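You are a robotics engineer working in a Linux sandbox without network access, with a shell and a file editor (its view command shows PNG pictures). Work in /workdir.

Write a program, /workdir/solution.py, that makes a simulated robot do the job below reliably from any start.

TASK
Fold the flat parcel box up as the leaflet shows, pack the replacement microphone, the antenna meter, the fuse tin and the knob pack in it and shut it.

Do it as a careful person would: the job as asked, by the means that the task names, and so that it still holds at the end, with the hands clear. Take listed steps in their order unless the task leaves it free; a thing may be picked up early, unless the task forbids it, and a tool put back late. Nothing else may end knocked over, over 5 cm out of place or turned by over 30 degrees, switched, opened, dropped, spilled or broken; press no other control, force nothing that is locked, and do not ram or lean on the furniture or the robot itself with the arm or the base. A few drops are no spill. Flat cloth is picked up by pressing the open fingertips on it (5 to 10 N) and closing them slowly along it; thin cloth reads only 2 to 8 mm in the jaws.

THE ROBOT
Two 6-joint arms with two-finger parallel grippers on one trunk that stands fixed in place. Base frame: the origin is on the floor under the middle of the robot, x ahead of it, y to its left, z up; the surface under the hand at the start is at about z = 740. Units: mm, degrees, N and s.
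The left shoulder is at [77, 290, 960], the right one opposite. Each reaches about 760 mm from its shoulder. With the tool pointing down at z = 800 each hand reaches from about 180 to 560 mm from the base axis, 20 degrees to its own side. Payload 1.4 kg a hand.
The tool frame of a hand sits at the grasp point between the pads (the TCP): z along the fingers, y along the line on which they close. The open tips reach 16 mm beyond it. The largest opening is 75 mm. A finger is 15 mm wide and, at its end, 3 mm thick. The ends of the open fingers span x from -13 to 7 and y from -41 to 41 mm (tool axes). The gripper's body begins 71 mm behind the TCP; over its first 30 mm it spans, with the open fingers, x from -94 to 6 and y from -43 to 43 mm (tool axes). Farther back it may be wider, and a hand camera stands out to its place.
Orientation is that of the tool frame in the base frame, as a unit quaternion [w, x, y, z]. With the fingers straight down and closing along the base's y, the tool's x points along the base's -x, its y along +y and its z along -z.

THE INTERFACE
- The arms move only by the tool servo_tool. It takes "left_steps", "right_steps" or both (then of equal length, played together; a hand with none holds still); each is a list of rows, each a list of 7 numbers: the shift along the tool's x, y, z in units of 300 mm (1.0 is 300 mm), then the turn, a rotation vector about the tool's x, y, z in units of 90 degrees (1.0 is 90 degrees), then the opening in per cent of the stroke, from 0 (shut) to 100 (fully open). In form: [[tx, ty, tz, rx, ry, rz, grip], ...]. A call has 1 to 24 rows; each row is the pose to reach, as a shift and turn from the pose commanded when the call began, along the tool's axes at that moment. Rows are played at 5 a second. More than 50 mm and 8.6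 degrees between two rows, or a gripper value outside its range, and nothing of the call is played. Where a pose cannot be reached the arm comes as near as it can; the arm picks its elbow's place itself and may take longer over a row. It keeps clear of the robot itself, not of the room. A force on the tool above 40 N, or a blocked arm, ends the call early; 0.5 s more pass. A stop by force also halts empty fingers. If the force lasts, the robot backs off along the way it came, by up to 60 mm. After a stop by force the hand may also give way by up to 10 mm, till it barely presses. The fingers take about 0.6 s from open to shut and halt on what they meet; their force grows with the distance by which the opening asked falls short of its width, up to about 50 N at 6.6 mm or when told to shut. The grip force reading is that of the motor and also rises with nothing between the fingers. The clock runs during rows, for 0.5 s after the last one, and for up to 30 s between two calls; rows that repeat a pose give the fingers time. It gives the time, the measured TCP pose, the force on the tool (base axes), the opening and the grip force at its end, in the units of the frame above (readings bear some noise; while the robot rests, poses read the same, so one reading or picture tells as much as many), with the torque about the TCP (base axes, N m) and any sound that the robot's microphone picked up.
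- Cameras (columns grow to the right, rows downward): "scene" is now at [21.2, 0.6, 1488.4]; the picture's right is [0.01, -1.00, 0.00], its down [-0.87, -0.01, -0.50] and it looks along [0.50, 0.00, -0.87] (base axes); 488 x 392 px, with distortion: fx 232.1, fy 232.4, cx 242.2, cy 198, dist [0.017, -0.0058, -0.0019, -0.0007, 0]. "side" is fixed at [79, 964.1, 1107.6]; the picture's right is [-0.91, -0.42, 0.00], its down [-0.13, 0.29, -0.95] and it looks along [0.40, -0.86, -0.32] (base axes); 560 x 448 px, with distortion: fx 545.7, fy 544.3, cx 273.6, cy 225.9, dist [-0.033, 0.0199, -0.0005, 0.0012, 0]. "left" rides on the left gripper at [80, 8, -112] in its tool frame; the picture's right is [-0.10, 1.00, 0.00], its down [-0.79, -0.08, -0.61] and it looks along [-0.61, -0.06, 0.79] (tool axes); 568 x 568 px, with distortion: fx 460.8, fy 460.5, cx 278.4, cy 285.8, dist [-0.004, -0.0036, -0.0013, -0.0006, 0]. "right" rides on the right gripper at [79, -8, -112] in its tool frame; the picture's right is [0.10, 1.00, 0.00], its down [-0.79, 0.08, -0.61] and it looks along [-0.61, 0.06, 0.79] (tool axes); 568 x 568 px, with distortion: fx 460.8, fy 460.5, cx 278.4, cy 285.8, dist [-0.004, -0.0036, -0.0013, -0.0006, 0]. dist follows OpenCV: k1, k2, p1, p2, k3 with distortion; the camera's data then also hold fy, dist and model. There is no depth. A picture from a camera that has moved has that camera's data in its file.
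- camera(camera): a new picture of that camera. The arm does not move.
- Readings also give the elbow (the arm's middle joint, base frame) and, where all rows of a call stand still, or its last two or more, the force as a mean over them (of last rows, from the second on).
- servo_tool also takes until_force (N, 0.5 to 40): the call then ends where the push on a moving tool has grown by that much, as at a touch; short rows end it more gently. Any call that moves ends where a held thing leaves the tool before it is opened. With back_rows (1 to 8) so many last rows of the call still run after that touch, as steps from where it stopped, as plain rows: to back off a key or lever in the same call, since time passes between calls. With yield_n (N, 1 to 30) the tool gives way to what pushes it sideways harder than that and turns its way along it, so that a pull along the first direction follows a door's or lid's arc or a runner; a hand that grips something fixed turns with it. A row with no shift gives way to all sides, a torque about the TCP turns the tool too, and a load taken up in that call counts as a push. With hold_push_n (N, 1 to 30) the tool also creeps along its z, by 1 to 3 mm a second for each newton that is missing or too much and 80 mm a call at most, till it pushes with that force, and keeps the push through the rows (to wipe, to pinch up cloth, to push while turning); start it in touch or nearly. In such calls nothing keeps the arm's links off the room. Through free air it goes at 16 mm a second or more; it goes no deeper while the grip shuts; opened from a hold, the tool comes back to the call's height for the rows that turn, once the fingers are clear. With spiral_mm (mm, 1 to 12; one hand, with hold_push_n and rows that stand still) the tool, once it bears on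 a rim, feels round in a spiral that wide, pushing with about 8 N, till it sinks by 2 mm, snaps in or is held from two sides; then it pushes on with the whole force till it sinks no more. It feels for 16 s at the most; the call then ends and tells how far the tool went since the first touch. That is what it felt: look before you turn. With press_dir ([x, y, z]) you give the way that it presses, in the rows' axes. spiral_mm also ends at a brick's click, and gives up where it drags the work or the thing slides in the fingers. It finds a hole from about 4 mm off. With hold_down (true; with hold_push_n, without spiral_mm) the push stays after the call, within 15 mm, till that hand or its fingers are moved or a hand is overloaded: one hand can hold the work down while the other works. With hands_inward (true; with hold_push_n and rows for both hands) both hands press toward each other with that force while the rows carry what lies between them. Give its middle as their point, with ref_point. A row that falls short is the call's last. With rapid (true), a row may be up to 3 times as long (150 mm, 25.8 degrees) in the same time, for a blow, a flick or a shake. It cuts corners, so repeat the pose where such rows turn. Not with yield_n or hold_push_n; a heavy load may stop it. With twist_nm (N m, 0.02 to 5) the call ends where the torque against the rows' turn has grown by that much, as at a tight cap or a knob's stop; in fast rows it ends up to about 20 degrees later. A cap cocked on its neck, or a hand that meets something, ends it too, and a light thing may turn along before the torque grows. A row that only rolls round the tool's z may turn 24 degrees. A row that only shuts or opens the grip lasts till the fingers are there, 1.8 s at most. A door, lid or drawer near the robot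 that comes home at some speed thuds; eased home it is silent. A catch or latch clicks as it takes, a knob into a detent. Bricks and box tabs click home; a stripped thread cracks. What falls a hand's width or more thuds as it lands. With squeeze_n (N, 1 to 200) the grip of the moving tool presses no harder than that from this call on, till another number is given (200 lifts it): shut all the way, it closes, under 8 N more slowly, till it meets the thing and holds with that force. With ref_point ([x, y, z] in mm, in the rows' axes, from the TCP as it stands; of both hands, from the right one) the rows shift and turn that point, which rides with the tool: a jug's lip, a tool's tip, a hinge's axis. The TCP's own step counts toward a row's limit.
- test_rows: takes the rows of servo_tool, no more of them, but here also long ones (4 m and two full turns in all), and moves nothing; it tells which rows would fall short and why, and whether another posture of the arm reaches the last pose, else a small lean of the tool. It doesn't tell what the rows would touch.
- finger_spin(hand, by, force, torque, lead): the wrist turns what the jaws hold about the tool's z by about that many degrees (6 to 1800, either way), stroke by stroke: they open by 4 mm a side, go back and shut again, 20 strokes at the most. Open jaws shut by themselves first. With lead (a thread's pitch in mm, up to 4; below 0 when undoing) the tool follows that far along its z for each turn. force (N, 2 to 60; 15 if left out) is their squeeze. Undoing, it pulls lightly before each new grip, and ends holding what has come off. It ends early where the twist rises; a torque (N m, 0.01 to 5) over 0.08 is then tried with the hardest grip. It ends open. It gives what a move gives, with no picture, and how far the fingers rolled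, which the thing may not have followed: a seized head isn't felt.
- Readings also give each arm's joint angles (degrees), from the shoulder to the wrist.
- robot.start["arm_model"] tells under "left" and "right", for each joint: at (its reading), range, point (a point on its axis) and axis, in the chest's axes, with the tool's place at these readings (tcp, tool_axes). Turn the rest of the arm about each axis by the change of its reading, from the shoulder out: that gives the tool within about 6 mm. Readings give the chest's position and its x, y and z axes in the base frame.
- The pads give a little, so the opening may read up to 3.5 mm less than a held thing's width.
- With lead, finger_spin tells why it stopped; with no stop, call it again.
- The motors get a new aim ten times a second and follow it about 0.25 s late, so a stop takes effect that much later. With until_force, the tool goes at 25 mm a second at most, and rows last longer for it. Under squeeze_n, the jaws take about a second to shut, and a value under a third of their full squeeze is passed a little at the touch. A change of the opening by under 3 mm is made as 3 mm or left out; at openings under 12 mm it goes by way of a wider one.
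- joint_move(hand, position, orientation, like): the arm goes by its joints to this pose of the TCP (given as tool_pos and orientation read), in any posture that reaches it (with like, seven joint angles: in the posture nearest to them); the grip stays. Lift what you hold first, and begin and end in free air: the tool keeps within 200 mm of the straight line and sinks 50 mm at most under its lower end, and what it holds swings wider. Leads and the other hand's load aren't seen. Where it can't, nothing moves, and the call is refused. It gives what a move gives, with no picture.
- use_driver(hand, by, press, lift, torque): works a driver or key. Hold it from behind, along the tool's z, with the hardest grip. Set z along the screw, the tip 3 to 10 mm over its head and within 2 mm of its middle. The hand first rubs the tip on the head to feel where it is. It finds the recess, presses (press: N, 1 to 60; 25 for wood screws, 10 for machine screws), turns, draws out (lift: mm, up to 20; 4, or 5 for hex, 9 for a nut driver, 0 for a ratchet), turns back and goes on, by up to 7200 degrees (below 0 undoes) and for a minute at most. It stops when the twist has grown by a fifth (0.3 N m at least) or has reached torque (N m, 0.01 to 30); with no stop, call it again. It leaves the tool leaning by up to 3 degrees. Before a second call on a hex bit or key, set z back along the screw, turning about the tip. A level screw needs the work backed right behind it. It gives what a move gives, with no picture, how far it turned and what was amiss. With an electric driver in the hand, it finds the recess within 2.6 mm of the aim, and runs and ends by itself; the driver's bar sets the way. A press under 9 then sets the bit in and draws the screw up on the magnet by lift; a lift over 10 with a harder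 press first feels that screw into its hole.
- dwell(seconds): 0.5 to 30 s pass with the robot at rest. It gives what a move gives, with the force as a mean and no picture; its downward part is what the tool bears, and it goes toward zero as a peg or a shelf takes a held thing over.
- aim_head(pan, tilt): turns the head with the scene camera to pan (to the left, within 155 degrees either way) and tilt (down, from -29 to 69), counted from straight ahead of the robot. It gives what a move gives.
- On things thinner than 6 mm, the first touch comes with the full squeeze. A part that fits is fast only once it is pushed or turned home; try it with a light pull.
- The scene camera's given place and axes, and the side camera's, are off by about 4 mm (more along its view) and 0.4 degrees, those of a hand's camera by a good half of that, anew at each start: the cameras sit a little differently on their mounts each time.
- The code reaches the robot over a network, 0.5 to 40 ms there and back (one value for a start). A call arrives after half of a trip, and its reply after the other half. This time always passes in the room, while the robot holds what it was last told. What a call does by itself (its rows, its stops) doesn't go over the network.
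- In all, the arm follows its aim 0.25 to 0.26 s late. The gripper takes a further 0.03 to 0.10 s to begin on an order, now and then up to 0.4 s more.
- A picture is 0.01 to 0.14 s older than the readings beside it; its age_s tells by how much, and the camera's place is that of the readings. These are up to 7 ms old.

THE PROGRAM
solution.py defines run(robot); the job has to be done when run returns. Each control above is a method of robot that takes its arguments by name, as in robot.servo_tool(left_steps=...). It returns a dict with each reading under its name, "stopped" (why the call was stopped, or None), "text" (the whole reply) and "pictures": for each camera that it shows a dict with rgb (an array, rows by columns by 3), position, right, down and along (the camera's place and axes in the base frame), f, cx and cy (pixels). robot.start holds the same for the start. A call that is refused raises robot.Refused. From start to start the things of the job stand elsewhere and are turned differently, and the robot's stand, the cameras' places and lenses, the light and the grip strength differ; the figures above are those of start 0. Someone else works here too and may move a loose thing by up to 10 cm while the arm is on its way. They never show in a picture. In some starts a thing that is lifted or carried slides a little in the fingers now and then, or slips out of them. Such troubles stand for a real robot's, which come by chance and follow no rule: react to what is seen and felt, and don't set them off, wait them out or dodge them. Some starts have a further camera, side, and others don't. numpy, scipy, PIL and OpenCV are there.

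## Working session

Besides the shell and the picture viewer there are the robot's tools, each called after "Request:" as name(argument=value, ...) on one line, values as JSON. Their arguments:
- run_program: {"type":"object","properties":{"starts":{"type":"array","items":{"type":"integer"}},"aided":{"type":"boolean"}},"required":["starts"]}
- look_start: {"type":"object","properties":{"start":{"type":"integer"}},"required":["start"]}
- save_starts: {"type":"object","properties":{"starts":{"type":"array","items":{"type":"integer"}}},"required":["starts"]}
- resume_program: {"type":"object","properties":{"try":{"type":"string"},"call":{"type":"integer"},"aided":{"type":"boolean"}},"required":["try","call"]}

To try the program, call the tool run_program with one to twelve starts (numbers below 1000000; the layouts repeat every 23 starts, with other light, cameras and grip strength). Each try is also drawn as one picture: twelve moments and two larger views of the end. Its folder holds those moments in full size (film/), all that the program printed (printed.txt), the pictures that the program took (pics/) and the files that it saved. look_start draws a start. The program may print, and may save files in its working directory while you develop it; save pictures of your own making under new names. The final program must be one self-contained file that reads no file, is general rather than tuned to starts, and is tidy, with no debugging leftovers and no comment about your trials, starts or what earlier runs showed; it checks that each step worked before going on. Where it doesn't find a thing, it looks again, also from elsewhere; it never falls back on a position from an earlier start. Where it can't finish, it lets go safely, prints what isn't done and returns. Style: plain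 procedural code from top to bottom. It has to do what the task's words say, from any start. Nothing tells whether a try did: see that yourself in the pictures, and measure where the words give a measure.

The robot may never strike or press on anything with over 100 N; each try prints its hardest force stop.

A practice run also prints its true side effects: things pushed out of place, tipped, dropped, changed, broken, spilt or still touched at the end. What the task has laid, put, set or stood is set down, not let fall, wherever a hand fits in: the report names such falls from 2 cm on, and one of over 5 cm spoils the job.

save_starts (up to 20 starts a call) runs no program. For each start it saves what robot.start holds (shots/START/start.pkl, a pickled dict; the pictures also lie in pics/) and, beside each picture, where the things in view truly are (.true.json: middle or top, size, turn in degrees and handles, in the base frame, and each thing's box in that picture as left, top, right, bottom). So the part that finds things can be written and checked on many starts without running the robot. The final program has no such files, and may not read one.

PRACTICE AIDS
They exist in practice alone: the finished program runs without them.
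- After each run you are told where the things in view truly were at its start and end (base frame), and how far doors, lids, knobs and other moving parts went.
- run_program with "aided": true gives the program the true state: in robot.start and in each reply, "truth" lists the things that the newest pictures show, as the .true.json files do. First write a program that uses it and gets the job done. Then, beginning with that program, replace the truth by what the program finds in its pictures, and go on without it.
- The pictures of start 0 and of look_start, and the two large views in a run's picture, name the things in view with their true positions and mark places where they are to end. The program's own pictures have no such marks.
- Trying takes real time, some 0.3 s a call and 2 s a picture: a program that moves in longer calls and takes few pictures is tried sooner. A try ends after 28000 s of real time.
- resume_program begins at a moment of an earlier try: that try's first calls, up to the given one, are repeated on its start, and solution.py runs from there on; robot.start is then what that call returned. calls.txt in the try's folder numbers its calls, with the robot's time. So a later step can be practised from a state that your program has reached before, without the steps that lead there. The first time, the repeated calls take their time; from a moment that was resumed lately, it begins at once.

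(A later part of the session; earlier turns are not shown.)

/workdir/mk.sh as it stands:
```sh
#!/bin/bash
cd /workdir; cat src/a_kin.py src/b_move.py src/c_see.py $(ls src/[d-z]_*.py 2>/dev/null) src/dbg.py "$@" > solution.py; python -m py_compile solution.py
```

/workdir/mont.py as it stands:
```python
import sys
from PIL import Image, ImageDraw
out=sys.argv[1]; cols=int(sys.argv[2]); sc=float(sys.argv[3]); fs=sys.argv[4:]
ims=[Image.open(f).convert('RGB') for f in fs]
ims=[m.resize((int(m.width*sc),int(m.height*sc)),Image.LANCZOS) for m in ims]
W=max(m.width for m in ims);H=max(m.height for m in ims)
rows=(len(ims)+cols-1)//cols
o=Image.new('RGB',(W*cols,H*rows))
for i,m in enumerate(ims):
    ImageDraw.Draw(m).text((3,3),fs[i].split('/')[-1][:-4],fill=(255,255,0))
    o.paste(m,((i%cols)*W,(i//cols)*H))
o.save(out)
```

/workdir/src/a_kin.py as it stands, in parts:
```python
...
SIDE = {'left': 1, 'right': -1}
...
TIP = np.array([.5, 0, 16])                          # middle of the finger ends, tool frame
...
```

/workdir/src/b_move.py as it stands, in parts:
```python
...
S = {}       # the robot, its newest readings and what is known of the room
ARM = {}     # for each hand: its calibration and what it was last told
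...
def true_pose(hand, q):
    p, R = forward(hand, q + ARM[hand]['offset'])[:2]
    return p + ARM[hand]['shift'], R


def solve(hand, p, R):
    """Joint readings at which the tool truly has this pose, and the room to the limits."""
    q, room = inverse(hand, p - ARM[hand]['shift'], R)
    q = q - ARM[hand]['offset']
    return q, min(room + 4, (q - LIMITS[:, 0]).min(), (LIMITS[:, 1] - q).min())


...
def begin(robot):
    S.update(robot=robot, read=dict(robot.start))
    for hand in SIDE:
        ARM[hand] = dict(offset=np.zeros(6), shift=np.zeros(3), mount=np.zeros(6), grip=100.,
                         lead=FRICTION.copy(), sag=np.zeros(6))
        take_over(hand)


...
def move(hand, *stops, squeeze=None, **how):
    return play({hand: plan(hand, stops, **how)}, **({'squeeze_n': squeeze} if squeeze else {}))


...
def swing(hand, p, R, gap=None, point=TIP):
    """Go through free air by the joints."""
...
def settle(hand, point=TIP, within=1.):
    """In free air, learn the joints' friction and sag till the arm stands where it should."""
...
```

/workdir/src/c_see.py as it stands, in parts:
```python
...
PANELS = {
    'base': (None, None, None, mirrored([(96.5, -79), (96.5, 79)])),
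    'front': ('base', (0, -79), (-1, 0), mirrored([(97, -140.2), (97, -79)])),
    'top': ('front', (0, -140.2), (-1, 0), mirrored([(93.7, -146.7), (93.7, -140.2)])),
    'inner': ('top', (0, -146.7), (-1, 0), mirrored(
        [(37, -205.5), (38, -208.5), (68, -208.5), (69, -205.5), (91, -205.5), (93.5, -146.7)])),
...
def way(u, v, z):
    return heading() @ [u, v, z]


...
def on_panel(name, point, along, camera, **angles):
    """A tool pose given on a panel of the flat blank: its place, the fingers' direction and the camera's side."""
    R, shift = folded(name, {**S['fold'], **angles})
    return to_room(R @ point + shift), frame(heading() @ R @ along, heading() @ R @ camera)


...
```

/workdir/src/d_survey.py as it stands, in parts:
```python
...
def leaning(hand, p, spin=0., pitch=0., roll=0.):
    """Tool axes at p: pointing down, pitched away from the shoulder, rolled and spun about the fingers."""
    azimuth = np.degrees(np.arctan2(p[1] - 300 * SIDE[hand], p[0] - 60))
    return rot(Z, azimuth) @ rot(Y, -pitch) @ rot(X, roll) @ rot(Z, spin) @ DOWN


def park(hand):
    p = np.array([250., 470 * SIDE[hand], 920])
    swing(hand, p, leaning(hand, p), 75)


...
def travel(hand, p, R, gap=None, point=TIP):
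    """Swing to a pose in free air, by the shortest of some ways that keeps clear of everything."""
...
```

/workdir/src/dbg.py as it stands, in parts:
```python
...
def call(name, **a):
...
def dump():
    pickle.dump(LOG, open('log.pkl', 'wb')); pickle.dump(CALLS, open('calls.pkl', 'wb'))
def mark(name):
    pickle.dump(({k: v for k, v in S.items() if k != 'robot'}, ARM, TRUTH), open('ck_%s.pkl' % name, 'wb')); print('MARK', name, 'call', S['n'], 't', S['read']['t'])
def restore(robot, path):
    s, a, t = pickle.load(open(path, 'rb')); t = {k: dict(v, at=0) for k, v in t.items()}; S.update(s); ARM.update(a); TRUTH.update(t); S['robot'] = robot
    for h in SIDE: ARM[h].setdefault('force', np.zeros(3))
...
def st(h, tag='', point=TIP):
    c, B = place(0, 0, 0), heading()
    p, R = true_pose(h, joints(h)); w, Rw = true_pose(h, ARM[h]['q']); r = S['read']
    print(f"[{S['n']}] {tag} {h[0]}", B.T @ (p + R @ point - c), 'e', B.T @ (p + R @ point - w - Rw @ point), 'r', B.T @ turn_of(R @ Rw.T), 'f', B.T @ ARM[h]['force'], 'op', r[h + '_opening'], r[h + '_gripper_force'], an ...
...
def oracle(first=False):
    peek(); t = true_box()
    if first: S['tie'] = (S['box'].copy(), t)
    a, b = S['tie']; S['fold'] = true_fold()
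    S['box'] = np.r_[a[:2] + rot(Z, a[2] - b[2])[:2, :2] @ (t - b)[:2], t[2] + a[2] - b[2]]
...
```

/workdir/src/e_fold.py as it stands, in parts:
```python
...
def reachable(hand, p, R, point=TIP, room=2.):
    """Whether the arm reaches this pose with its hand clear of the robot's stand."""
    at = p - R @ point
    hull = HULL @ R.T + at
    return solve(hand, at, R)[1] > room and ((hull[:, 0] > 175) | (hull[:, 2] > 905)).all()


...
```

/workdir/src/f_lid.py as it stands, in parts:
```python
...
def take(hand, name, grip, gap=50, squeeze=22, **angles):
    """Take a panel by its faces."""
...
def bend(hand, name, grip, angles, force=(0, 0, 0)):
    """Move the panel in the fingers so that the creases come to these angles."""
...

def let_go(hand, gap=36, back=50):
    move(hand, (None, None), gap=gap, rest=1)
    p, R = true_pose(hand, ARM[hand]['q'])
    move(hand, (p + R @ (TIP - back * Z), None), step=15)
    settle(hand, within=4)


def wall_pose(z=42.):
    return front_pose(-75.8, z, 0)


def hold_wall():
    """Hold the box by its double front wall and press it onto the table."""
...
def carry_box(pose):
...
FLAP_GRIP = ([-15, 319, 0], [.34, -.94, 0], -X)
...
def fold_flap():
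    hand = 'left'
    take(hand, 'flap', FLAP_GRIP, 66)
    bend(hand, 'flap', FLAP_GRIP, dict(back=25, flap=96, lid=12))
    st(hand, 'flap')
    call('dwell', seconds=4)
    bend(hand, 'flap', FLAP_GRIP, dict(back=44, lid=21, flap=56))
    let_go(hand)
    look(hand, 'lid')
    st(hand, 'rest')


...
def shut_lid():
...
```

```bash
cd /workdir && sed -n 6,32p runs/034_start7/printed.txt; ls runs/034_start7/pics
```

```text
   travel left wanted 11 got 11
   fold {'back': 0, 'lid': 0, 'flap': 19, 'near wing': 0, 'far wing': 0}
[522] took flap l [-15.  308.7  25.2] e [-0.  -0.9  1.7] r [-0.9  0.   0.7] f [0. 0. 0.] op 2.4 22.4 LF=44 box [402, 77, 741] 8 0 
   fold {'back': 90, 'lid': 11, 'flap': 3, 'near wing': 0, 'far wing': 0}
[532] lid l [ -7.9  22.8 233.7] e [  7.1 -14.2  -1.1] r [-2.8 -1.  -0.3] f [-0.6  0.2 -6.1] op 2.4 22.2 BW=90 L=17 LF=-3 box [401, 77, 741] 8 0 ROOM 6
[533] lid l [ -7.8  42.1 237.4] e [ 7.2 -8.4  3.1] r [-1.7 -1.7 -0.5] f [-1.2  1.1 -7.1] op 2.4 22.8 BW=85 L=16 LF=5 box [401, 77, 741] 8 0 ROOM 9
[534] lid l [ -8.2  64.2 237.6] e [6.8 1.6 6.5] r [ 0.5 -1.8 -0.4] f [-1.9  1.1 -8.5] op 2.4 22.4 BW=78 LF=15 box [401, 77, 741] 8 0 ROOM 18
[535] lid l [ -9.3  71.7 225.2] e [ 5.7  0.7 -0.3] r [ 0.9 -1.3 -0.6] f [-2.6  0.8 -8.2] op 2.4 22.8 L=46 LF=11 box [401, 77, 741] 8 0 ROOM 25
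[536] lid l [-10.8  70.7 213. ] e [ 4.2 -7.  -7.4] r [-0.3 -0.6 -0.5] f [-3.1  1.2 -6.7] op 2.4 22.7 L=65 LF=5 box [401, 77, 741] 9 0 ROOM 29
[537] lid l [-11.   78.5 212. ] e [ 4.  -2.3 -5.3] r [ 0.5 -0.5 -0.4] f [-3.7  1.1 -5.4] op 2.4 22.5 LF=8 box [401, 77, 741] 9 0 ROOM 31
[538] lid l [-10.6  80.6 212.4] e [ 4.4 -0.1 -4.9] r [ 0.6 -0.5 -0.2] f [-4.4  0.7 -4.1] op 2.4 21.8  box [401, 77, 741] 9 0 ROOM 31
[539] lid set l [-10.5  81.5 212.9] e [ 4.5  0.8 -4.4] r [ 0.7 -0.4 -0.1] f [-4.4  0.7 -4.1] op 2.4 22.1  box [400, 77, 741] 9 0 
   fold {'back': 43, 'lid': 27, 'flap': 12, 'near wing': 0, 'far wing': 0}
[549] rest l [-29.3 166.1 264.4] e [-0.6 -2.1  0.4] r [-0.1  0.1 -0.5] f [0. 0. 0.] op 36.4 0.1 BW=43? L=27 LF=12 box [400, 77, 741] 9 0 
MARK raised call 549 t 835.8
[558] carried r [-14.  -75.5  34.5] e [-6.1 -1.1 -7.5] r [-0.1  1.3  0.6] f [  0.   0. -12.] op 8.8 36.8 LBE=85 box [404, 70, 741] 27 0 
   fold {'back': 44, 'lid': 24, 'flap': 12, 'near wing': 0, 'far wing': 0}
[570] took near wing l [-134.   160.9  142.3] e [-1.   1.  -2.2] r [0.3 0.3 0.1] f [0. 0. 0.] op 2.4 22.8  box [404, 70, 741] 27 0 
[571] wing l [-99.  108.2 159.1] e [-0.3 -0.3 -3.2] r [ 0.1 -0.3 -2.1] f [0. 0. 0.] op 2.4 23.1 LLW=76 L=29 box [404, 70, 742] 27 0 
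[572] wing l [-62.4  99.8 158.8] e [ 2.5  0.4 -3.3] r [-0.2 -0.5 -2.1] f [0. 0. 0.] op 2.4 23.4 LLW=126 box [404, 70, 742] 27 0 
[573] wing l [-51.4 103.8 158.8] e [ 2.2  1.7 -2.3] r [-0.3 -0.5 -3. ] f [0. 0. 0.] op 2.8 25.1 LBE=86 LLW=151 LF=-18 box [403, 70, 742] 28 0 
   fold {'back': 40, 'lid': 25, 'flap': -3, 'near wing': 88, 'far wing': 0}
[582] rest l [-87.  147.  204.6] e [ 0.1  0.9 -0.7] r [ 0.4 -0.1  0.1] f [0. 0. 0.] op 36.4 0.1 LBE=85 LLW=88 L=25 LF=-3 box [403, 70, 741] 28 0 
   fold {'back': 42, 'lid': 22, 'flap': -3, 'near wing': 88, 'far wing': 0}
[593] took far wing l [131.9 168.9 138. ] e [-1.1  1.  -2.4] r [0.6 0.6 0.2] f [0. 0. 0.] op 2.4 23.5  box [403, 70, 741] 28 0 
[594] wing l [103.  112.7 157.3] e [ 4.3  4.2 -5. ] r [ 1.2 -0.1  1.3] f [0. 0. 0.] op 2.4 23.0 L=31 RLW=78 box [403, 70, 742] 28 0 
[595] wing l [ 71.6 100.6 158.8] e [ 6.8  1.2 -3.3] r [ 0.5 -0.5  1.2] f [0. 0. 0.] op 2.8 24.3 RLW=129 box [403, 70, 741] 28 0 
553_side.json
553_side.png
554_scene.json
554_scene.png
555_side.json
555_side.png
564_left.json
564_left.png
575_scene.json
575_scene.png
576_side.json
576_side.png
580_left.json
580_left.png
581_scene.json
581_scene.png
582_side.json
582_side.png
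592_left.json
592_left.png
593_scene.json
593_scene.png
594_side.json
594_side.png
610_left.json
610_left.png
611_scene.json
611_scene.png
612_side.json
612_side.png
620_scene.json
620_scene.png
621_side.json
621_side.png
627_left.json
627_left.png
628_scene.json
628_scene.png
629_side.json
629_side.png
643_left.json
643_left.png
644_scene.json
644_scene.png
645_side.json
645_side.png
650_left.json
650_left.png
651_scene.json
651_scene.png
652_side.json
652_side.png
667_left.json
667_left.png
668_scene.json
668_scene.png
669_side.json
669_side.png
674_left.json
674_left.png
675_scene.json
675_scene.png
676_side.json
676_side.png
```

View /workdir/runs/034_start7/film.png

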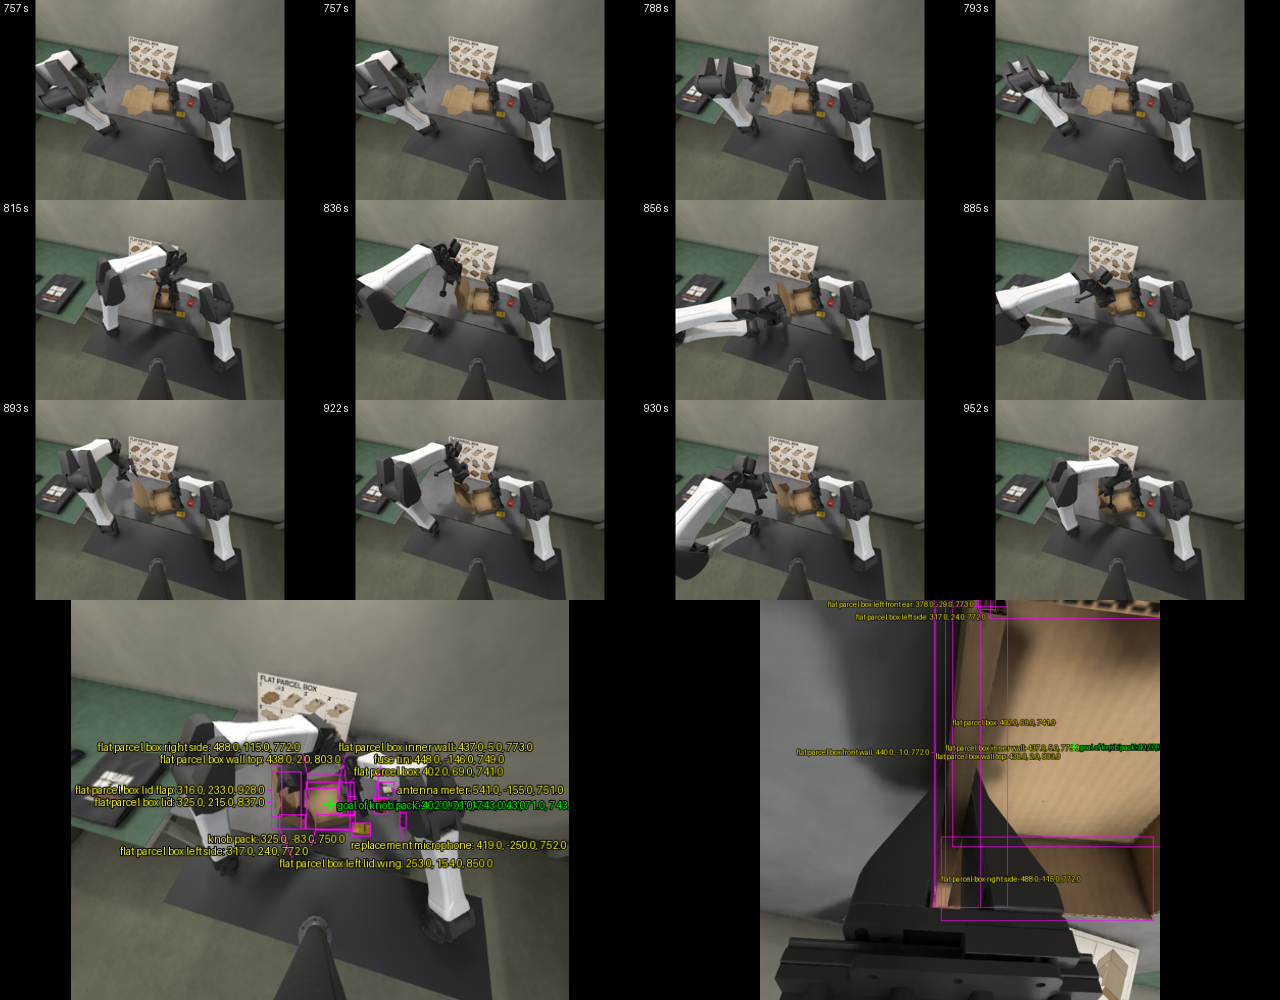

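```bash
cd /workdir && python - <<'E'
s=open('src/f_lid.py').read()
old=s[s.index("def let_go("):s.index("def wall_pose")]
new='''def let_go(hand, gap=36, back=50):
    """Open the fingers and draw them off along their length, as far as the arm reaches."""
    move(hand, (None, None), gap=gap, rest=1)
    p, R = true_pose(hand, ARM[hand]['q'])
    stops = [(p + R @ (TIP - d * Z), R) for d in range(5, back + 1, 5)]
    stops = [stop for stop in stops if reachable(hand, *stop, room=0)]
    print('   back off', 5 * len(stops))
    move(hand, *stops[-1:], step=15)
    settle(hand, within=4)


'''
s=s.replace(old,new)
open('src/f_lid.py','w').write(s)
E
cat > dev/x16.py <<'E'
def run(robot):
    begin(robot); restore(robot, '/workdir/runs/034_start7/ck_wings.pkl')
    try:
        oracle()
        fold_flap()
        mark('flap')
        shut_lid()
    finally: dump()
E
./mk.sh dev/x16.py
```

```text
(no output)
```

Request:
resume_program(try="034_start7", call=606, aided=true)

```text
start 7: the program crashed; ended at 952 s after 19 calls; force stops 0; side effects: pz box front is still touched; pz box inner is still touched; pz box flap is still touched; picture: runs/035_start7/film.png
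truly, at the start (base frame, mm): flat parcel box middle [440.0, 136.0, 741.0], turned 7.0 degrees; replacement microphone middle [419.0, -250.0, 752.0], turned -96.0 degrees; flat parcel box inside top [440.0, 138.0, 743.0], turned 7.0 degrees; antenna meter middle [541.0, -155.0, 751.0], turned 112.0 degrees; fuse tin middle [448.0, -146.0, 749.0], turned 87.0 degrees; knob pack middle [325.0, -83.0, 750.0], turned -172.0 degrees; flat parcel box left side middle [314.0, 121.0, 741.0], turned to 0.0 degrees (shut 90.0, open 0.0); flat parcel box left front ear middle [326.0, 17.0, 741.0], turned to -0.0 degrees (shut 90.0, open 0.0); flat parcel box left back ear middle [302.0, 226.0, 741.0], turned to 0.0 degrees (shut 90.0, open 0.0); flat parcel box inner wall middle [461.0, -40.0, 741.0], turned to -0.0 degrees (shut 90.0, open 0.0); flat parcel box front wall middle [453.0, 27.0, 741.0], turned to -0.0 degrees (shut 90.0, open 0.0); flat parcel box back wall middle [427.0, 245.0, 741.0], turned to -0.0 degrees (shut 90.0, open 0.0); flat parcel box wall top middle [457.0, -7.0, 741.0], turned to -0.0 degrees (shut 90.0, open 0.0); flat parcel box left lid wing middle [300.0, 339.0, 741.0], turned to 0.0 degrees (shut 90.0, open 0.0); flat parcel box right side middle [566.0, 151.0, 741.0], turned to -0.0 degrees (shut 90.0, open 0.0); flat parcel box lid middle [415.0, 349.0, 741.0], turned to 0.0 degrees (shut 90.0, open 0.0)
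truly, at the end (base frame, mm): flat parcel box middle [403.0, 69.0, 741.0], turned 28.0 degrees; replacement microphone middle [419.0, -250.0, 752.0], turned -96.0 degrees; flat parcel box inside top [402.0, 71.0, 743.0], turned 28.0 degrees; antenna meter middle [541.0, -155.0, 751.0], turned 112.0 degrees; fuse tin middle [448.0, -146.0, 749.0], turned 87.0 degrees; knob pack middle [325.0, -83.0, 750.0], turned -172.0 degrees; flat parcel box wall top middle [438.0, 2.0, 803.0], turned to 81.4 degrees (shut 90.0, open 0.0); flat parcel box inner wall middle [437.0, 5.0, 773.0], turned to 99.0 degrees (shut 90.0, open 0.0); flat parcel box front wall middle [440.0, -1.0, 772.0], turned to 89.7 degrees (shut 90.0, open 0.0); flat parcel box lid flap middle [315.0, 234.0, 927.0], turned to 48.7 degrees (shut 90.0, open 0.0); flat parcel box left front ear middle [378.0, -29.0, 773.0], turned to 89.6 degrees (shut 90.0, open 0.0); flat parcel box right front ear middle [498.0, 34.0, 773.0], turned to 89.6 degrees (shut 90.0, open 0.0); flat parcel box left side middle [317.0, 24.0, 772.0], turned to 88.8 degrees (shut 90.0, open 0.0); flat parcel box lid middle [325.0, 215.0, 836.0], turned to 37.9 degrees (shut 90.0, open 0.0); flat parcel box left lid wing middle [252.0, 154.0, 850.0], turned to 88.0 degrees (shut 90.0, open 0.0); flat parcel box right side middle [488.0, 115.0, 772.0], turned to 88.8 degrees (shut 90.0, open 0.0)
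truly, parts that move: flat parcel box left side turns from 90 (shut) to 0 (open) degrees: 0 at the start, 0 to 88.9 on the way, 88.8 at the end; flat parcel box left front ear turns from 90 (shut) to 0 (open) degrees: -0 at the start, -0 to 90 on the way, 89.6 at the end; flat parcel box left back ear turns from 90 (shut) to 0 (open) degrees: 0 at the start, 0 to 85.6 on the way, 85.4 at the end; flat parcel box inner wall turns from 90 (shut) to 0 (open) degrees: -0 at the start, -0 to 99.5 on the way, 99 at the end; flat parcel box front wall turns from 90 (shut) to 0 (open) degrees: -0 at the start, -0 to 90.4 on the way, 89.7 at the end; flat parcel box back wall turns from 90 (shut) to 0 (open) degrees: -0 at the start, -0 to 43.7 on the way, 43.2 at the end; flat parcel box wall top turns from 90 (shut) to 0 (open) degrees: -0 at the start, -0 to 81.9 on the way, 81.4 at the end; flat parcel box left lid wing turns from 90 (shut) to 0 (open) degrees: 0 at the start, 0 to 152.4 on the way, 88 at the end
   fold {'back': 43, 'lid': 26, 'flap': -3, 'near wing': 88, 'far wing': 89}
[621] took flap l [-15.7 187.9 208.2] e [-0.7 -0.4 -1.8] r [0.3 0.  0.1] f [0. 0. 0.] op 2.4 23.1 BW=43? FW=89 IW=99 LBE=85? LFE=89 LLW=88 LS=88 L=26 LF=-2 RBE=89? RFE=89 RLW=89? RS=88 WT=81 box [402, 69, 741] 28 0 
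[622] flap l [-17.4 227.9 138.1] e [-2.4 -3.9 -0.8] r [-1.7  0.1 -0.6] f [0. 0. 0.] op 2.4 23.1 L=36 LF=85 box [402, 70, 741] 28 0 
   back off 0
Traceback (most recent call last):
  File "solution.py", line 1239, in run
    fold_flap()
    ~~~~~~~~~^^
  File "solution.py", line 1113, in fold_flap
    let_go(hand)
    ~~~~~~^^^^^^
  File "solution.py", line 1028, in let_go
    move(hand, *stops[-1:], step=15)
    ~~~~^^^^^^^^^^^^^^^^^^^^^^^^^^^^
  File "solution.py", line 244, in move
    return play({hand: plan(hand, stops, **how)}, **({'squeeze_n': squeeze} if squeeze else {}))
                       ~~~~^^^^^^^^^^^^^^^^^^^^
  File "solution.py", line 195, in plan
    if min(room for q, room in path) < -3:
       ~~~^^^^^^^^^^^^^^^^^^^^^^^^^^
ValueError: min() iterable argument is empty
```

```bash
cd /workdir && cat lib.py; cat > t12.py <<'E'
from lib import *
import itertools
for h in SIDE: ARM[h]=dict(offset=np.zeros(6), shift=np.zeros(3), mount=np.zeros(6))
S['fold']={k:0. for k in PANELS}
def room(h,p,R): return solve(h,p-R@TIP,R)[1]
def q(h,p,R): return solve(h,p-R@TIP,R)[0]
for pitch,u in (20,-15),(35,-30),(45,-40):
    g=([u,319,0],[np.sin(np.radians(pitch)),-np.cos(np.radians(pitch)),0],-X)
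    print('pitch',pitch)
    for yaw in (-10,0,14,27):
        row=[]
        for x,y in (385,70),(405,70),(430,70),(385,120),(405,120),(430,120):
            S['box']=np.array([x,y,yaw],float)
            r=[]
            for b,l,f,back in (44,26,0,60),(44,26,0,0),(25,30,105,0),(44,26,58,0),(44,26,58,45):
                p,R=on_panel('flap',*g,back=b,lid=l,flap=f); r.append(room('left',p-back*R[:,2],R))
            row.append('%4d(%d)/%3d'%(min(r),np.argmin(r),room('right',*wall_pose(95))))
        print(yaw,*row)
E
python t12.py
```

```text
import glob
exec(''.join(open(f).read() for f in sorted(glob.glob('/workdir/src/[a-z]_*.py'))))
import pickle,json,time,sys
from PIL import Image
np.set_printoptions(precision=2,suppress=True,linewidth=200)
def load(l):
    ARM.update(l['arm']); S['box']=l['box']
    return prepare(l['pic'],l['cam'],l['q'].get(l['cam']))
pitch 20
-10   17(2)/ 39   16(2)/ 37   16(2)/ 35   14(0)/ 32   14(0)/ 30   12(0)/ 26
0    6(2)/ 41    7(4)/ 39    7(4)/ 36   15(4)/ 34   16(4)/ 31   16(4)/ 28
14  -12(2)/ 42  -13(2)/ 39  -15(2)/ 36   -1(2)/ 35   -2(2)/ 32   -3(2)/ 24
27  -20(2)/ 41  -22(2)/ 38  -25(2)/ 34  -12(2)/ 34  -14(2)/ 29  -17(2)/ 11
pitch 35
-10   16(2)/ 39   17(2)/ 37   18(2)/ 35   20(2)/ 32   22(2)/ 30   23(2)/ 26
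0   15(2)/ 41   14(2)/ 39   14(2)/ 36   14(2)/ 34   14(2)/ 31   15(2)/ 28
14   -1(2)/ 42    0(2)/ 39    0(2)/ 36   10(4)/ 35   13(4)/ 32   16(4)/ 24
27  -14(2)/ 41  -15(2)/ 38  -17(2)/ 34   -6(4)/ 34   -6(2)/ 29   -7(2)/ 11
pitch 45
-10   19(2)/ 39   21(2)/ 37   24(2)/ 35   14(2)/ 32   17(2)/ 30   22(2)/ 26
0   12(2)/ 41   12(2)/ 39   13(2)/ 36   15(2)/ 34   16(2)/ 31   18(2)/ 28
14    5(2)/ 42    8(2)/ 39   12(2)/ 36   14(4)/ 35   14(2)/ 32   12(2)/ 24
27  -12(4)/ 41  -12(2)/ 38  -12(2)/ 34   -5(4)/ 34   -3(4)/ 29   -2(2)/ 11
```

```bash
cd /workdir && python - <<'E'
s=open('src/f_lid.py').read()
s=s.replace("""    take(hand, 'flap', FLAP_GRIP, 66)
    bend(hand, 'flap', FLAP_GRIP, dict(back=25, flap=96, lid=12))
    st(hand, 'flap')
    call('dwell', seconds=4)
    bend(hand, 'flap', FLAP_GRIP, dict(back=44, lid=21, flap=56))
""","""    grip = ([-22, 319, 0], [.5, -.866, 0], -X)
    take(hand, 'flap', grip, 66)
    bend(hand, 'flap', grip, dict(back=22, flap=106, lid=36))
    st(hand, 'flap')
    call('dwell', seconds=4)
    bend(hand, 'flap', grip, dict(back=43, lid=27, flap=60))
""")
s=s.replace("    move(hand, *stops[-1:], step=15)\n","    move(hand, (None, None), *stops[-1:], step=15)\n")
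open('src/f_lid.py','w').write(s)
E
cat > dev/x16.py <<'E'
def run(robot):
    begin(robot); restore(robot, '/workdir/runs/034_start7/ck_wings.pkl')
    try:
        oracle()
        park('left')
        carry_box((405, 110, -3))
        fold_flap()
        mark('flap')
        shut_lid()
    finally: dump()
E
./mk.sh dev/x16.py
```

```text
(no output)
```

Request:
resume_program(try="034_start7", call=606, aided=true)

```text
start 7: the program crashed; ended at 952 s after 24 calls; force stops 0; side effects: pz box front is still touched; pz box inner is still touched; pz box flap is still touched; picture: runs/036_start7/film.png
truly, at the start (base frame, mm): flat parcel box middle [440.0, 136.0, 741.0], turned 7.0 degrees; replacement microphone middle [419.0, -250.0, 752.0], turned -96.0 degrees; flat parcel box inside top [440.0, 138.0, 743.0], turned 7.0 degrees; antenna meter middle [541.0, -155.0, 751.0], turned 112.0 degrees; fuse tin middle [448.0, -146.0, 749.0], turned 87.0 degrees; knob pack middle [325.0, -83.0, 750.0], turned -172.0 degrees; flat parcel box left side middle [314.0, 121.0, 741.0], turned to 0.0 degrees (shut 90.0, open 0.0); flat parcel box left front ear middle [326.0, 17.0, 741.0], turned to -0.0 degrees (shut 90.0, open 0.0); flat parcel box left back ear middle [302.0, 226.0, 741.0], turned to 0.0 degrees (shut 90.0, open 0.0); flat parcel box inner wall middle [461.0, -40.0, 741.0], turned to -0.0 degrees (shut 90.0, open 0.0); flat parcel box front wall middle [453.0, 27.0, 741.0], turned to -0.0 degrees (shut 90.0, open 0.0); flat parcel box back wall middle [427.0, 245.0, 741.0], turned to -0.0 degrees (shut 90.0, open 0.0); flat parcel box wall top middle [457.0, -7.0, 741.0], turned to -0.0 degrees (shut 90.0, open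 0.0); flat parcel box left lid wing middle [300.0, 339.0, 741.0], turned to 0.0 degrees (shut 90.0, open 0.0); flat parcel box right side middle [566.0, 151.0, 741.0], turned to -0.0 degrees (shut 90.0, open 0.0); flat parcel box lid middle [415.0, 349.0, 741.0], turned to 0.0 degrees (shut 90.0, open 0.0)
truly, at the end (base frame, mm): flat parcel box middle [408.0, 111.0, 741.0], turned -4.0 degrees; replacement microphone middle [419.0, -250.0, 752.0], turned -96.0 degrees; flat parcel box inside top [408.0, 113.0, 743.0], turned -4.0 degrees; antenna meter middle [541.0, -155.0, 751.0], turned 112.0 degrees; fuse tin middle [448.0, -146.0, 749.0], turned 87.0 degrees; knob pack middle [325.0, -83.0, 750.0], turned -172.0 degrees; flat parcel box wall top middle [403.0, 36.0, 803.0], turned to 81.1 degrees (shut 90.0, open 0.0); flat parcel box inner wall middle [403.0, 39.0, 773.0], turned to 99.2 degrees (shut 90.0, open 0.0); flat parcel box front wall middle [402.0, 32.0, 772.0], turned to 89.8 degrees (shut 90.0, open 0.0); flat parcel box lid flap middle [422.0, 340.0, 917.0], turned to -2.9 degrees (shut 90.0, open 0.0); flat parcel box left front ear middle [335.0, 40.0, 773.0], turned to 89.6 degrees (shut 90.0, open 0.0); flat parcel box left side middle [311.0, 117.0, 772.0], turned to 88.8 degrees (shut 90.0, open 0.0); flat parcel box lid middle [419.0, 283.0, 835.0], turned to 25.3 degrees (shut 90.0, open 0.0); flat parcel box left lid wing middle [325.0, 272.0, 851.0], turned to 88.0 degrees (shut 90.0, open 0.0); flat parcel box right side middle [504.0, 105.0, 772.0], turned to 88.8 degrees (shut 90.0, open 0.0); flat parcel box left back ear middle [345.0, 195.0, 773.0], turned to 83.3 degrees (shut 90.0, open 0.0)
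truly, parts that move: flat parcel box left side turns from 90 (shut) to 0 (open) degrees: 0 at the start, 0 to 88.8 on the way, 88.8 at the end; flat parcel box left front ear turns from 90 (shut) to 0 (open) degrees: -0 at the start, -0 to 89.6 on the way, 89.6 at the end; flat parcel box left back ear turns from 90 (shut) to 0 (open) degrees: 0 at the start, 0 to 83.4 on the way, 83.3 at the end; flat parcel box inner wall turns from 90 (shut) to 0 (open) degrees: -0 at the start, -0 to 99.3 on the way, 99.2 at the end; flat parcel box front wall turns from 90 (shut) to 0 (open) degrees: -0 at the start, -0 to 89.8 on the way, 89.8 at the end; flat parcel box back wall turns from 90 (shut) to 0 (open) degrees: -0 at the start, -0 to 30.9 on the way, 30.9 at the end; flat parcel box wall top turns from 90 (shut) to 0 (open) degrees: -0 at the start, -0 to 81.3 on the way, 81.1 at the end; flat parcel box left lid wing turns from 90 (shut) to 0 (open) degrees: 0 at the start, 0 to 88 on the way, 88 at the end
[616] carried r [-15.3 -75.6  34.7] e [-4.5 -1.4 -7.3] r [-0.4  1.1 -0. ] f [  0.   0. -12.] op 8.8 37.0 BW=30 FW=89 IW=99 LBE=83 LFE=89 LLW=88? LS=88 L=26? LF=-3? RBE=89 RFE=89 RLW=89? RS=88 WT=81 box [408, 111, 741] -4 0 
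   fold {'back': 30, 'lid': 25, 'flap': -3, 'near wing': 88, 'far wing': 89}
[630] took flap l [-22.1 233.9 180.9] e [-0.1  0.5  1.1] r [-0.1 -0.5  0.1] f [0. 0. 0.] op 2.4 22.3  box [408, 111, 741] -4 0 
Traceback (most recent call last):
  File "solution.py", line 1242, in run
    fold_flap()
    ~~~~~~~~~^^
  File "solution.py", line 1110, in fold_flap
    bend(hand, 'flap', grip, dict(back=22, flap=106, lid=36))
    ~~~~^^^^^^^^^^^^^^^^^^^^^^^^^^^^^^^^^^^^^^^^^^^^^^^^^^^^^
  File "solution.py", line 1017, in bend
    move(hand, *stops, step=14, force=force)
    ~~~~^^^^^^^^^^^^^^^^^^^^^^^^^^^^^^^^^^^^
  File "solution.py", line 244, in move
    return play({hand: plan(hand, stops, **how)}, **({'squeeze_n': squeeze} if squeeze else {}))
  File "solution.py", line 218, in play
    raise GiveUp('the arms would touch')
<run_path>.GiveUp: the arms would touch
```

```bash
cd /workdir && python - <<'E'
s=open('src/f_lid.py').read()
s=s.replace("""    bend(hand, 'flap', grip, dict(back=22, flap=106, lid=36))
""","""    bend(hand, 'flap', grip, dict(back=20, flap=50, lid=24))
    bend(hand, 'flap', grip, dict(back=13, flap=104, lid=24), way(0, 3, 1))
""")
s=s.replace("dict(back=43, lid=27, flap=60))","dict(back=36, lid=26, flap=58))")
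open('src/f_lid.py','w').write(s)
s=open('src/d_survey.py').read()
s=s.replace("""    swing(hand, p, leaning(hand, p), 75)
""","""    travel(hand, p, leaning(hand, p), 75)
""")
open('src/d_survey.py','w').write(s)
E
./mk.sh dev/x16.py
```

```text
(no output)
```

Request:
resume_program(try="034_start7", call=606, aided=true)

```text
start 7: the program ran to its end; ended at 1022 s after 79 calls; force stops 0; side effects: none; picture: runs/037_start7/film.png
truly, at the start (base frame, mm): flat parcel box middle [440.0, 136.0, 741.0], turned 7.0 degrees; replacement microphone middle [419.0, -250.0, 752.0], turned -96.0 degrees; flat parcel box inside top [440.0, 138.0, 743.0], turned 7.0 degrees; antenna meter middle [541.0, -155.0, 751.0], turned 112.0 degrees; fuse tin middle [448.0, -146.0, 749.0], turned 87.0 degrees; knob pack middle [325.0, -83.0, 750.0], turned -172.0 degrees; flat parcel box left side middle [314.0, 121.0, 741.0], turned to 0.0 degrees (shut 90.0, open 0.0); flat parcel box left front ear middle [326.0, 17.0, 741.0], turned to -0.0 degrees (shut 90.0, open 0.0); flat parcel box left back ear middle [302.0, 226.0, 741.0], turned to 0.0 degrees (shut 90.0, open 0.0); flat parcel box inner wall middle [461.0, -40.0, 741.0], turned to -0.0 degrees (shut 90.0, open 0.0); flat parcel box front wall middle [453.0, 27.0, 741.0], turned to -0.0 degrees (shut 90.0, open 0.0); flat parcel box back wall middle [427.0, 245.0, 741.0], turned to -0.0 degrees (shut 90.0, open 0.0); flat parcel box wall top middle [457.0, -7.0, 741.0], turned to -0.0 degrees (shut 90.0, open 0.0); flat parcel box left lid wing middle [300.0, 339.0, 741.0], turned to 0.0 degrees (shut 90.0, open 0.0); flat parcel box right side middle [566.0, 151.0, 741.0], turned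 to -0.0 degrees (shut 90.0, open 0.0); flat parcel box lid middle [415.0, 349.0, 741.0], turned to 0.0 degrees (shut 90.0, open 0.0)
truly, at the end (base frame, mm): flat parcel box middle [426.0, 140.0, 741.0], turned -13.0 degrees; replacement microphone middle [419.0, -250.0, 752.0], turned -96.0 degrees; antenna meter middle [541.0, -155.0, 751.0], turned 112.0 degrees; fuse tin middle [448.0, -146.0, 749.0], turned 87.0 degrees; knob pack middle [325.0, -83.0, 750.0], turned -172.0 degrees; flat parcel box lid flap middle [406.0, 52.0, 806.0], turned to 27.7 degrees (shut 90.0, open 0.0); flat parcel box front wall middle [408.0, 63.0, 772.0], turned to 89.6 degrees (shut 90.0, open 0.0); flat parcel box lid middle [428.0, 147.0, 809.0], turned to 87.3 degrees (shut 90.0, open 0.0); flat parcel box right lid wing middle [517.0, 121.0, 786.0], turned to 88.8 degrees (shut 90.0, open 0.0); flat parcel box right side middle [520.0, 118.0, 772.0], turned to 91.2 degrees (shut 90.0, open 0.0); flat parcel box left lid wing middle [337.0, 163.0, 786.0], turned to 88.8 degrees (shut 90.0, open 0.0); flat parcel box back wall middle [445.0, 218.0, 772.0], turned to 87.6 degrees (shut 90.0, open 0.0); flat parcel box left side middle [333.0, 162.0, 772.0], turned to 91.2 degrees (shut 90.0, open 0.0); box leaflet middle [720.0, 267.0, 873.0], turned -93.0 degrees
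truly, parts that move: flat parcel box left side turns from 90 (shut) to 0 (open) degrees: 0 at the start, 0 to 91.3 on the way, 91.2 at the end; flat parcel box left front ear turns from 90 (shut) to 0 (open) degrees: -0 at the start, -0 to 89.6 on the way, 89.6 at the end; flat parcel box left back ear turns from 90 (shut) to 0 (open) degrees: 0 at the start, 0 to 107.4 on the way, 105.7 at the end; flat parcel box inner wall turns from 90 (shut) to 0 (open) degrees: -0 at the start, -0 to 99.2 on the way, 98 at the end; flat parcel box front wall turns from 90 (shut) to 0 (open) degrees: -0 at the start, -0 to 89.8 on the way, 89.6 at the end; flat parcel box back wall turns from 90 (shut) to 0 (open) degrees: -0 at the start, -0 to 87.9 on the way, 87.6 at the end; flat parcel box wall top turns from 90 (shut) to 0 (open) degrees: -0 at the start, -0 to 81.3 on the way, 81.2 at the end; flat parcel box left lid wing turns from 90 (shut) to 0 (open) degrees: 0 at the start, 0 to 91.9 on the way, 88.8 at the end
BW=76 LBE=105 LLW=91 L=53 LF=46 RBE=108 RLW=92 box [410, 101, 757] -7 12 ROOM 30
MARK ajar call 662 t 996.2
[663] flap r [  -9.6 -117.    81.6] e [0.4 3.  1.6] r [ 0.3 -0.3  0.6] f [ 0.  -0.3 -0.1] op 0.0 0.1 BW=79 IW=98 LS=91 RBE=113 box [411, 100, 754] -7 9 
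[664] flap r [  -8.  -104.9   80.8] e [2.  0.1 0.8] r [ 0.3 -0.4  0.2] f [-0.1 -0.2 -0.2] op 0.0 0.1 BW=81 RBE=116 box [412, 100, 751] -7 7 
[665] flap r [ -9.  -96.8  78. ] e [ 1.  -4.8 -2. ] r [-0.8 -0.3 -0.4] f [-0.3  0.2 -0.1] op 0.0 0.5 BW=82 box [413, 100, 745] -7 2 
[666] flap r [ -9.5 -87.9  76.5] e [ 0.5 -7.9 -3.5] r [-1.6  0.2 -0.3] f [-0.4  1.  -0. ] op 0.0 0.1 BW=84 LLW=89 L=56 RS=91 box [414, 101, 741] -8 0 
[667] flap r [-13.7 -86.   70.6] e [ -3.7 -16.   -9.4] r [-2.8  1.8 -0.7] f [-0.4  2.2  0.4] op 0.0 0.0 BW=86 L=75 LF=36 RLW=89 box [418, 123, 741] -11 0 
[668] flap r [-13.8 -79.1  69. ] e [ -3.8 -18.1 -11. ] r [-3.   2.  -0.7] f [-0.4  3.7  0.9] op 0.0 0.1 L=77 LF=34 box [421, 130, 741] -12 0 
[669] flap r [-13.4 -78.3  70.6] e [ -3.4 -17.3  -9.4] r [-2.8  2.  -1.1] f [-0.3  5.1  1.2] op 0.0 0.0  box [421, 130, 742] -12 0 
[670] in l [17.8 12.3 95. ] e [ 2.8 25.9 -5.6] r [ 3.8 -0.4  2. ] f [ 1.3 -1.  -5.8] op 0.0 15.4 LF=30 box [424, 134, 741] -13 0 ROOM 36
  NOTE 671 stopped in row 2 (right hand): the arm was blocked (hand on something outside); the commanded pose is now the measured one []
[671] in l [19.1  8.5 86.2] e [ 0.  0. -0.] r [0. 0. 0.] f [0. 0. 0.] op 0.0 15.1 L=82 LF=10 box [426, 137, 741] -13 0 ROOM 35
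[672] in l [ 17.3 -11.2  93.9] e [2.3 5.9 3.2] r [-0.  -0.7  0.3] f [0. 0. 0.] op 0.0 15.1 L=80 LF=31 box [426, 139, 741] -13 0 ROOM 36
   fold {'back': 87, 'lid': 80, 'flap': 31, 'near wing': 89, 'far wing': 89}
[677] down l [ 14.7 -19.6  89.9] e [-0.3 -0.8  5.8] r [-1.4 -0.6  0.1] f [ 0.3 -0.3 -1.2] op 0.0 15.8 RBE=89 box [427, 139, 741] -13 0 
[678] down l [ 14.6 -18.6  78.9] e [-0.4  1.6  3.5] r [-0.9 -0.7 -0.2] f [ 0.5 -0.8 -2.1] op 0.0 14.9 L=84 box [427, 140, 741] -13 0 
[679] down l [ 13.9 -20.4  71.7] e [-1.1  0.6  5. ] r [-0.8 -0.8 -0.3] f [ 0.9 -1.2 -3.3] op 0.0 15.2 BW=87 LLW=88 L=88 LF=30 box [427, 140, 741] -13 0 
[681] pressed l [ 14.  -18.8  67.5] e [-1.   2.2  0.8] r [-0.3 -0.6 -0. ] f [ 0.  0. -8.] op 0.0 14.8 L=90 LF=10 box [427, 140, 741] -13 0 
   fold {'back': 87, 'lid': 87, 'flap': 27, 'near wing': 88, 'far wing': 88}
[685] shut l [ 23.1 -18.3 151.7] e [8.7 1.4 4.2] r [-0.6 -2.2  0.1] f [0. 0. 0.] op 0.0 15.2 L=87 LF=27 box [426, 140, 741] -13 0
```

```bash
cd /workdir && head -16 runs/037_start7/printed.txt; ls runs/037_start7/pics | tr '\n' ' '
```

```text
[617] carried r [-14.4 -76.3  35.5] e [-4.2 -2.4 -6.5] r [-0.4  1.3 -0.3] f [  0.   0. -12.] op 8.8 37.2 BW=42 FW=89 IW=99 LBE=85 LFE=89 LLW=88? LS=88 L=26? LF=-3? RBE=89 RFE=89 RLW=89? RS=88 WT=81 box [408, 111, 741] -4 0 
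   fold {'back': 42, 'lid': 25, 'flap': -3, 'near wing': 88, 'far wing': 89}
[630] took flap l [-22.1 189.  206.2] e [-0.1 -0.9 -3.1] r [-0.   0.1  0. ] f [0. 0. 0.] op 2.4 22.0  box [408, 110, 741] -4 0 
[632] flap l [-26.4 236.1 121.9] e [-4.4  3.  -1.8] r [-0.7  0.5  0.1] f [-0.  3.  1.] op 2.4 22.4 L=27 LF=102 box [408, 110, 741] -4 0 
   back off 50
   fold {'back': 25, 'lid': 33, 'flap': 55, 'near wing': 88, 'far wing': 89}
[643] rest l [-49.3 161.5 230.2] e [-2.4  0.7 -2.2] r [-0.   0.6  0. ] f [0. 0. 0.] op 36.4 0.0 LBE=82 L=33 LF=55 box [408, 111, 741] -4 0 
MARK flap call 643 t 971.4
   travel left wanted 15 got 15
[649] upright l [ 13.7  28.5 169.9] e [-1.3  1.4  1.2] r [-0.3 -0.2 -0.6] f [-0.1 -0.8  0.6] op 0.0 15.5 BW=46? LBE=88 L=51 box [407, 111, 742] -4 0 ROOM 30
   fold {'back': 76, 'lid': 53, 'flap': 46, 'near wing': 91, 'far wing': 92}
[662] ajar l [ 13.4 -19.6 169.9] e [  1.4 -19.   62.8] r [-11.1  -1.8  -0.8] f [ 1.3 -1.  -5.8] op 0.0 15.4 BW=76 LBE=105 LLW=91 L=53 LF=46 RBE=108 RLW=92 box [410, 101, 757] -7 12 ROOM 30
MARK ajar call 662 t 996.2
[663] flap r [  -9.6 -117.    81.6] e [0.4 3.  1.6] r [ 0.3 -0.3  0.6] f [ 0.  -0.3 -0.1] op 0.0 0.1 BW=79 IW=98 LS=91 RBE=113 box [411, 100, 754] -7 9 
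[664] flap r [  -8.  -104.9   80.8] e [2.  0.1 0.8] r [ 0.3 -0.4  0.2] f [-0.1 -0.2 -0.2] op 0.0 0.1 BW=81 RBE=116 box [412, 100, 751] -7 7 
[665] flap r [ -9.  -96.8  78. ] e [ 1.  -4.8 -2. ] r [-0.8 -0.3 -0.4] f [-0.3  0.2 -0.1] op 0.0 0.5 BW=82 box [413, 100, 745] -7 2 
674_side.json 674_side.png 675_scene.json 675_scene.png 676_side.json 676_side.png 684_scene.json 684_scene.png 685_side.json 685_side.png 692_left.json 692_left.png 693_scene.json 693_scene.png 694_side.json 694_side.png 709_left.json 709_left.png 710_scene.json 710_scene.png 711_side.json 711_side.png 728_right.json 728_right.png 729_scene.json 729_scene.png 730_side.json 730_side.png 741_right.json 741_right.png 742_scene.json 742_scene.png 743_side.json 743_side.png 751_left.json 751_left.png 752_scene.json 752_scene.png 753_side.json 753_side.png 
```

```bash
cd /workdir && P=runs/037_start7/pics; python mont.py v/a.png 3 1 $P/711_side.png $P/710_scene.png $P/730_side.png $P/729_scene.png $P/728_right.png $P/753_side.png
```

```text
(no output)
```

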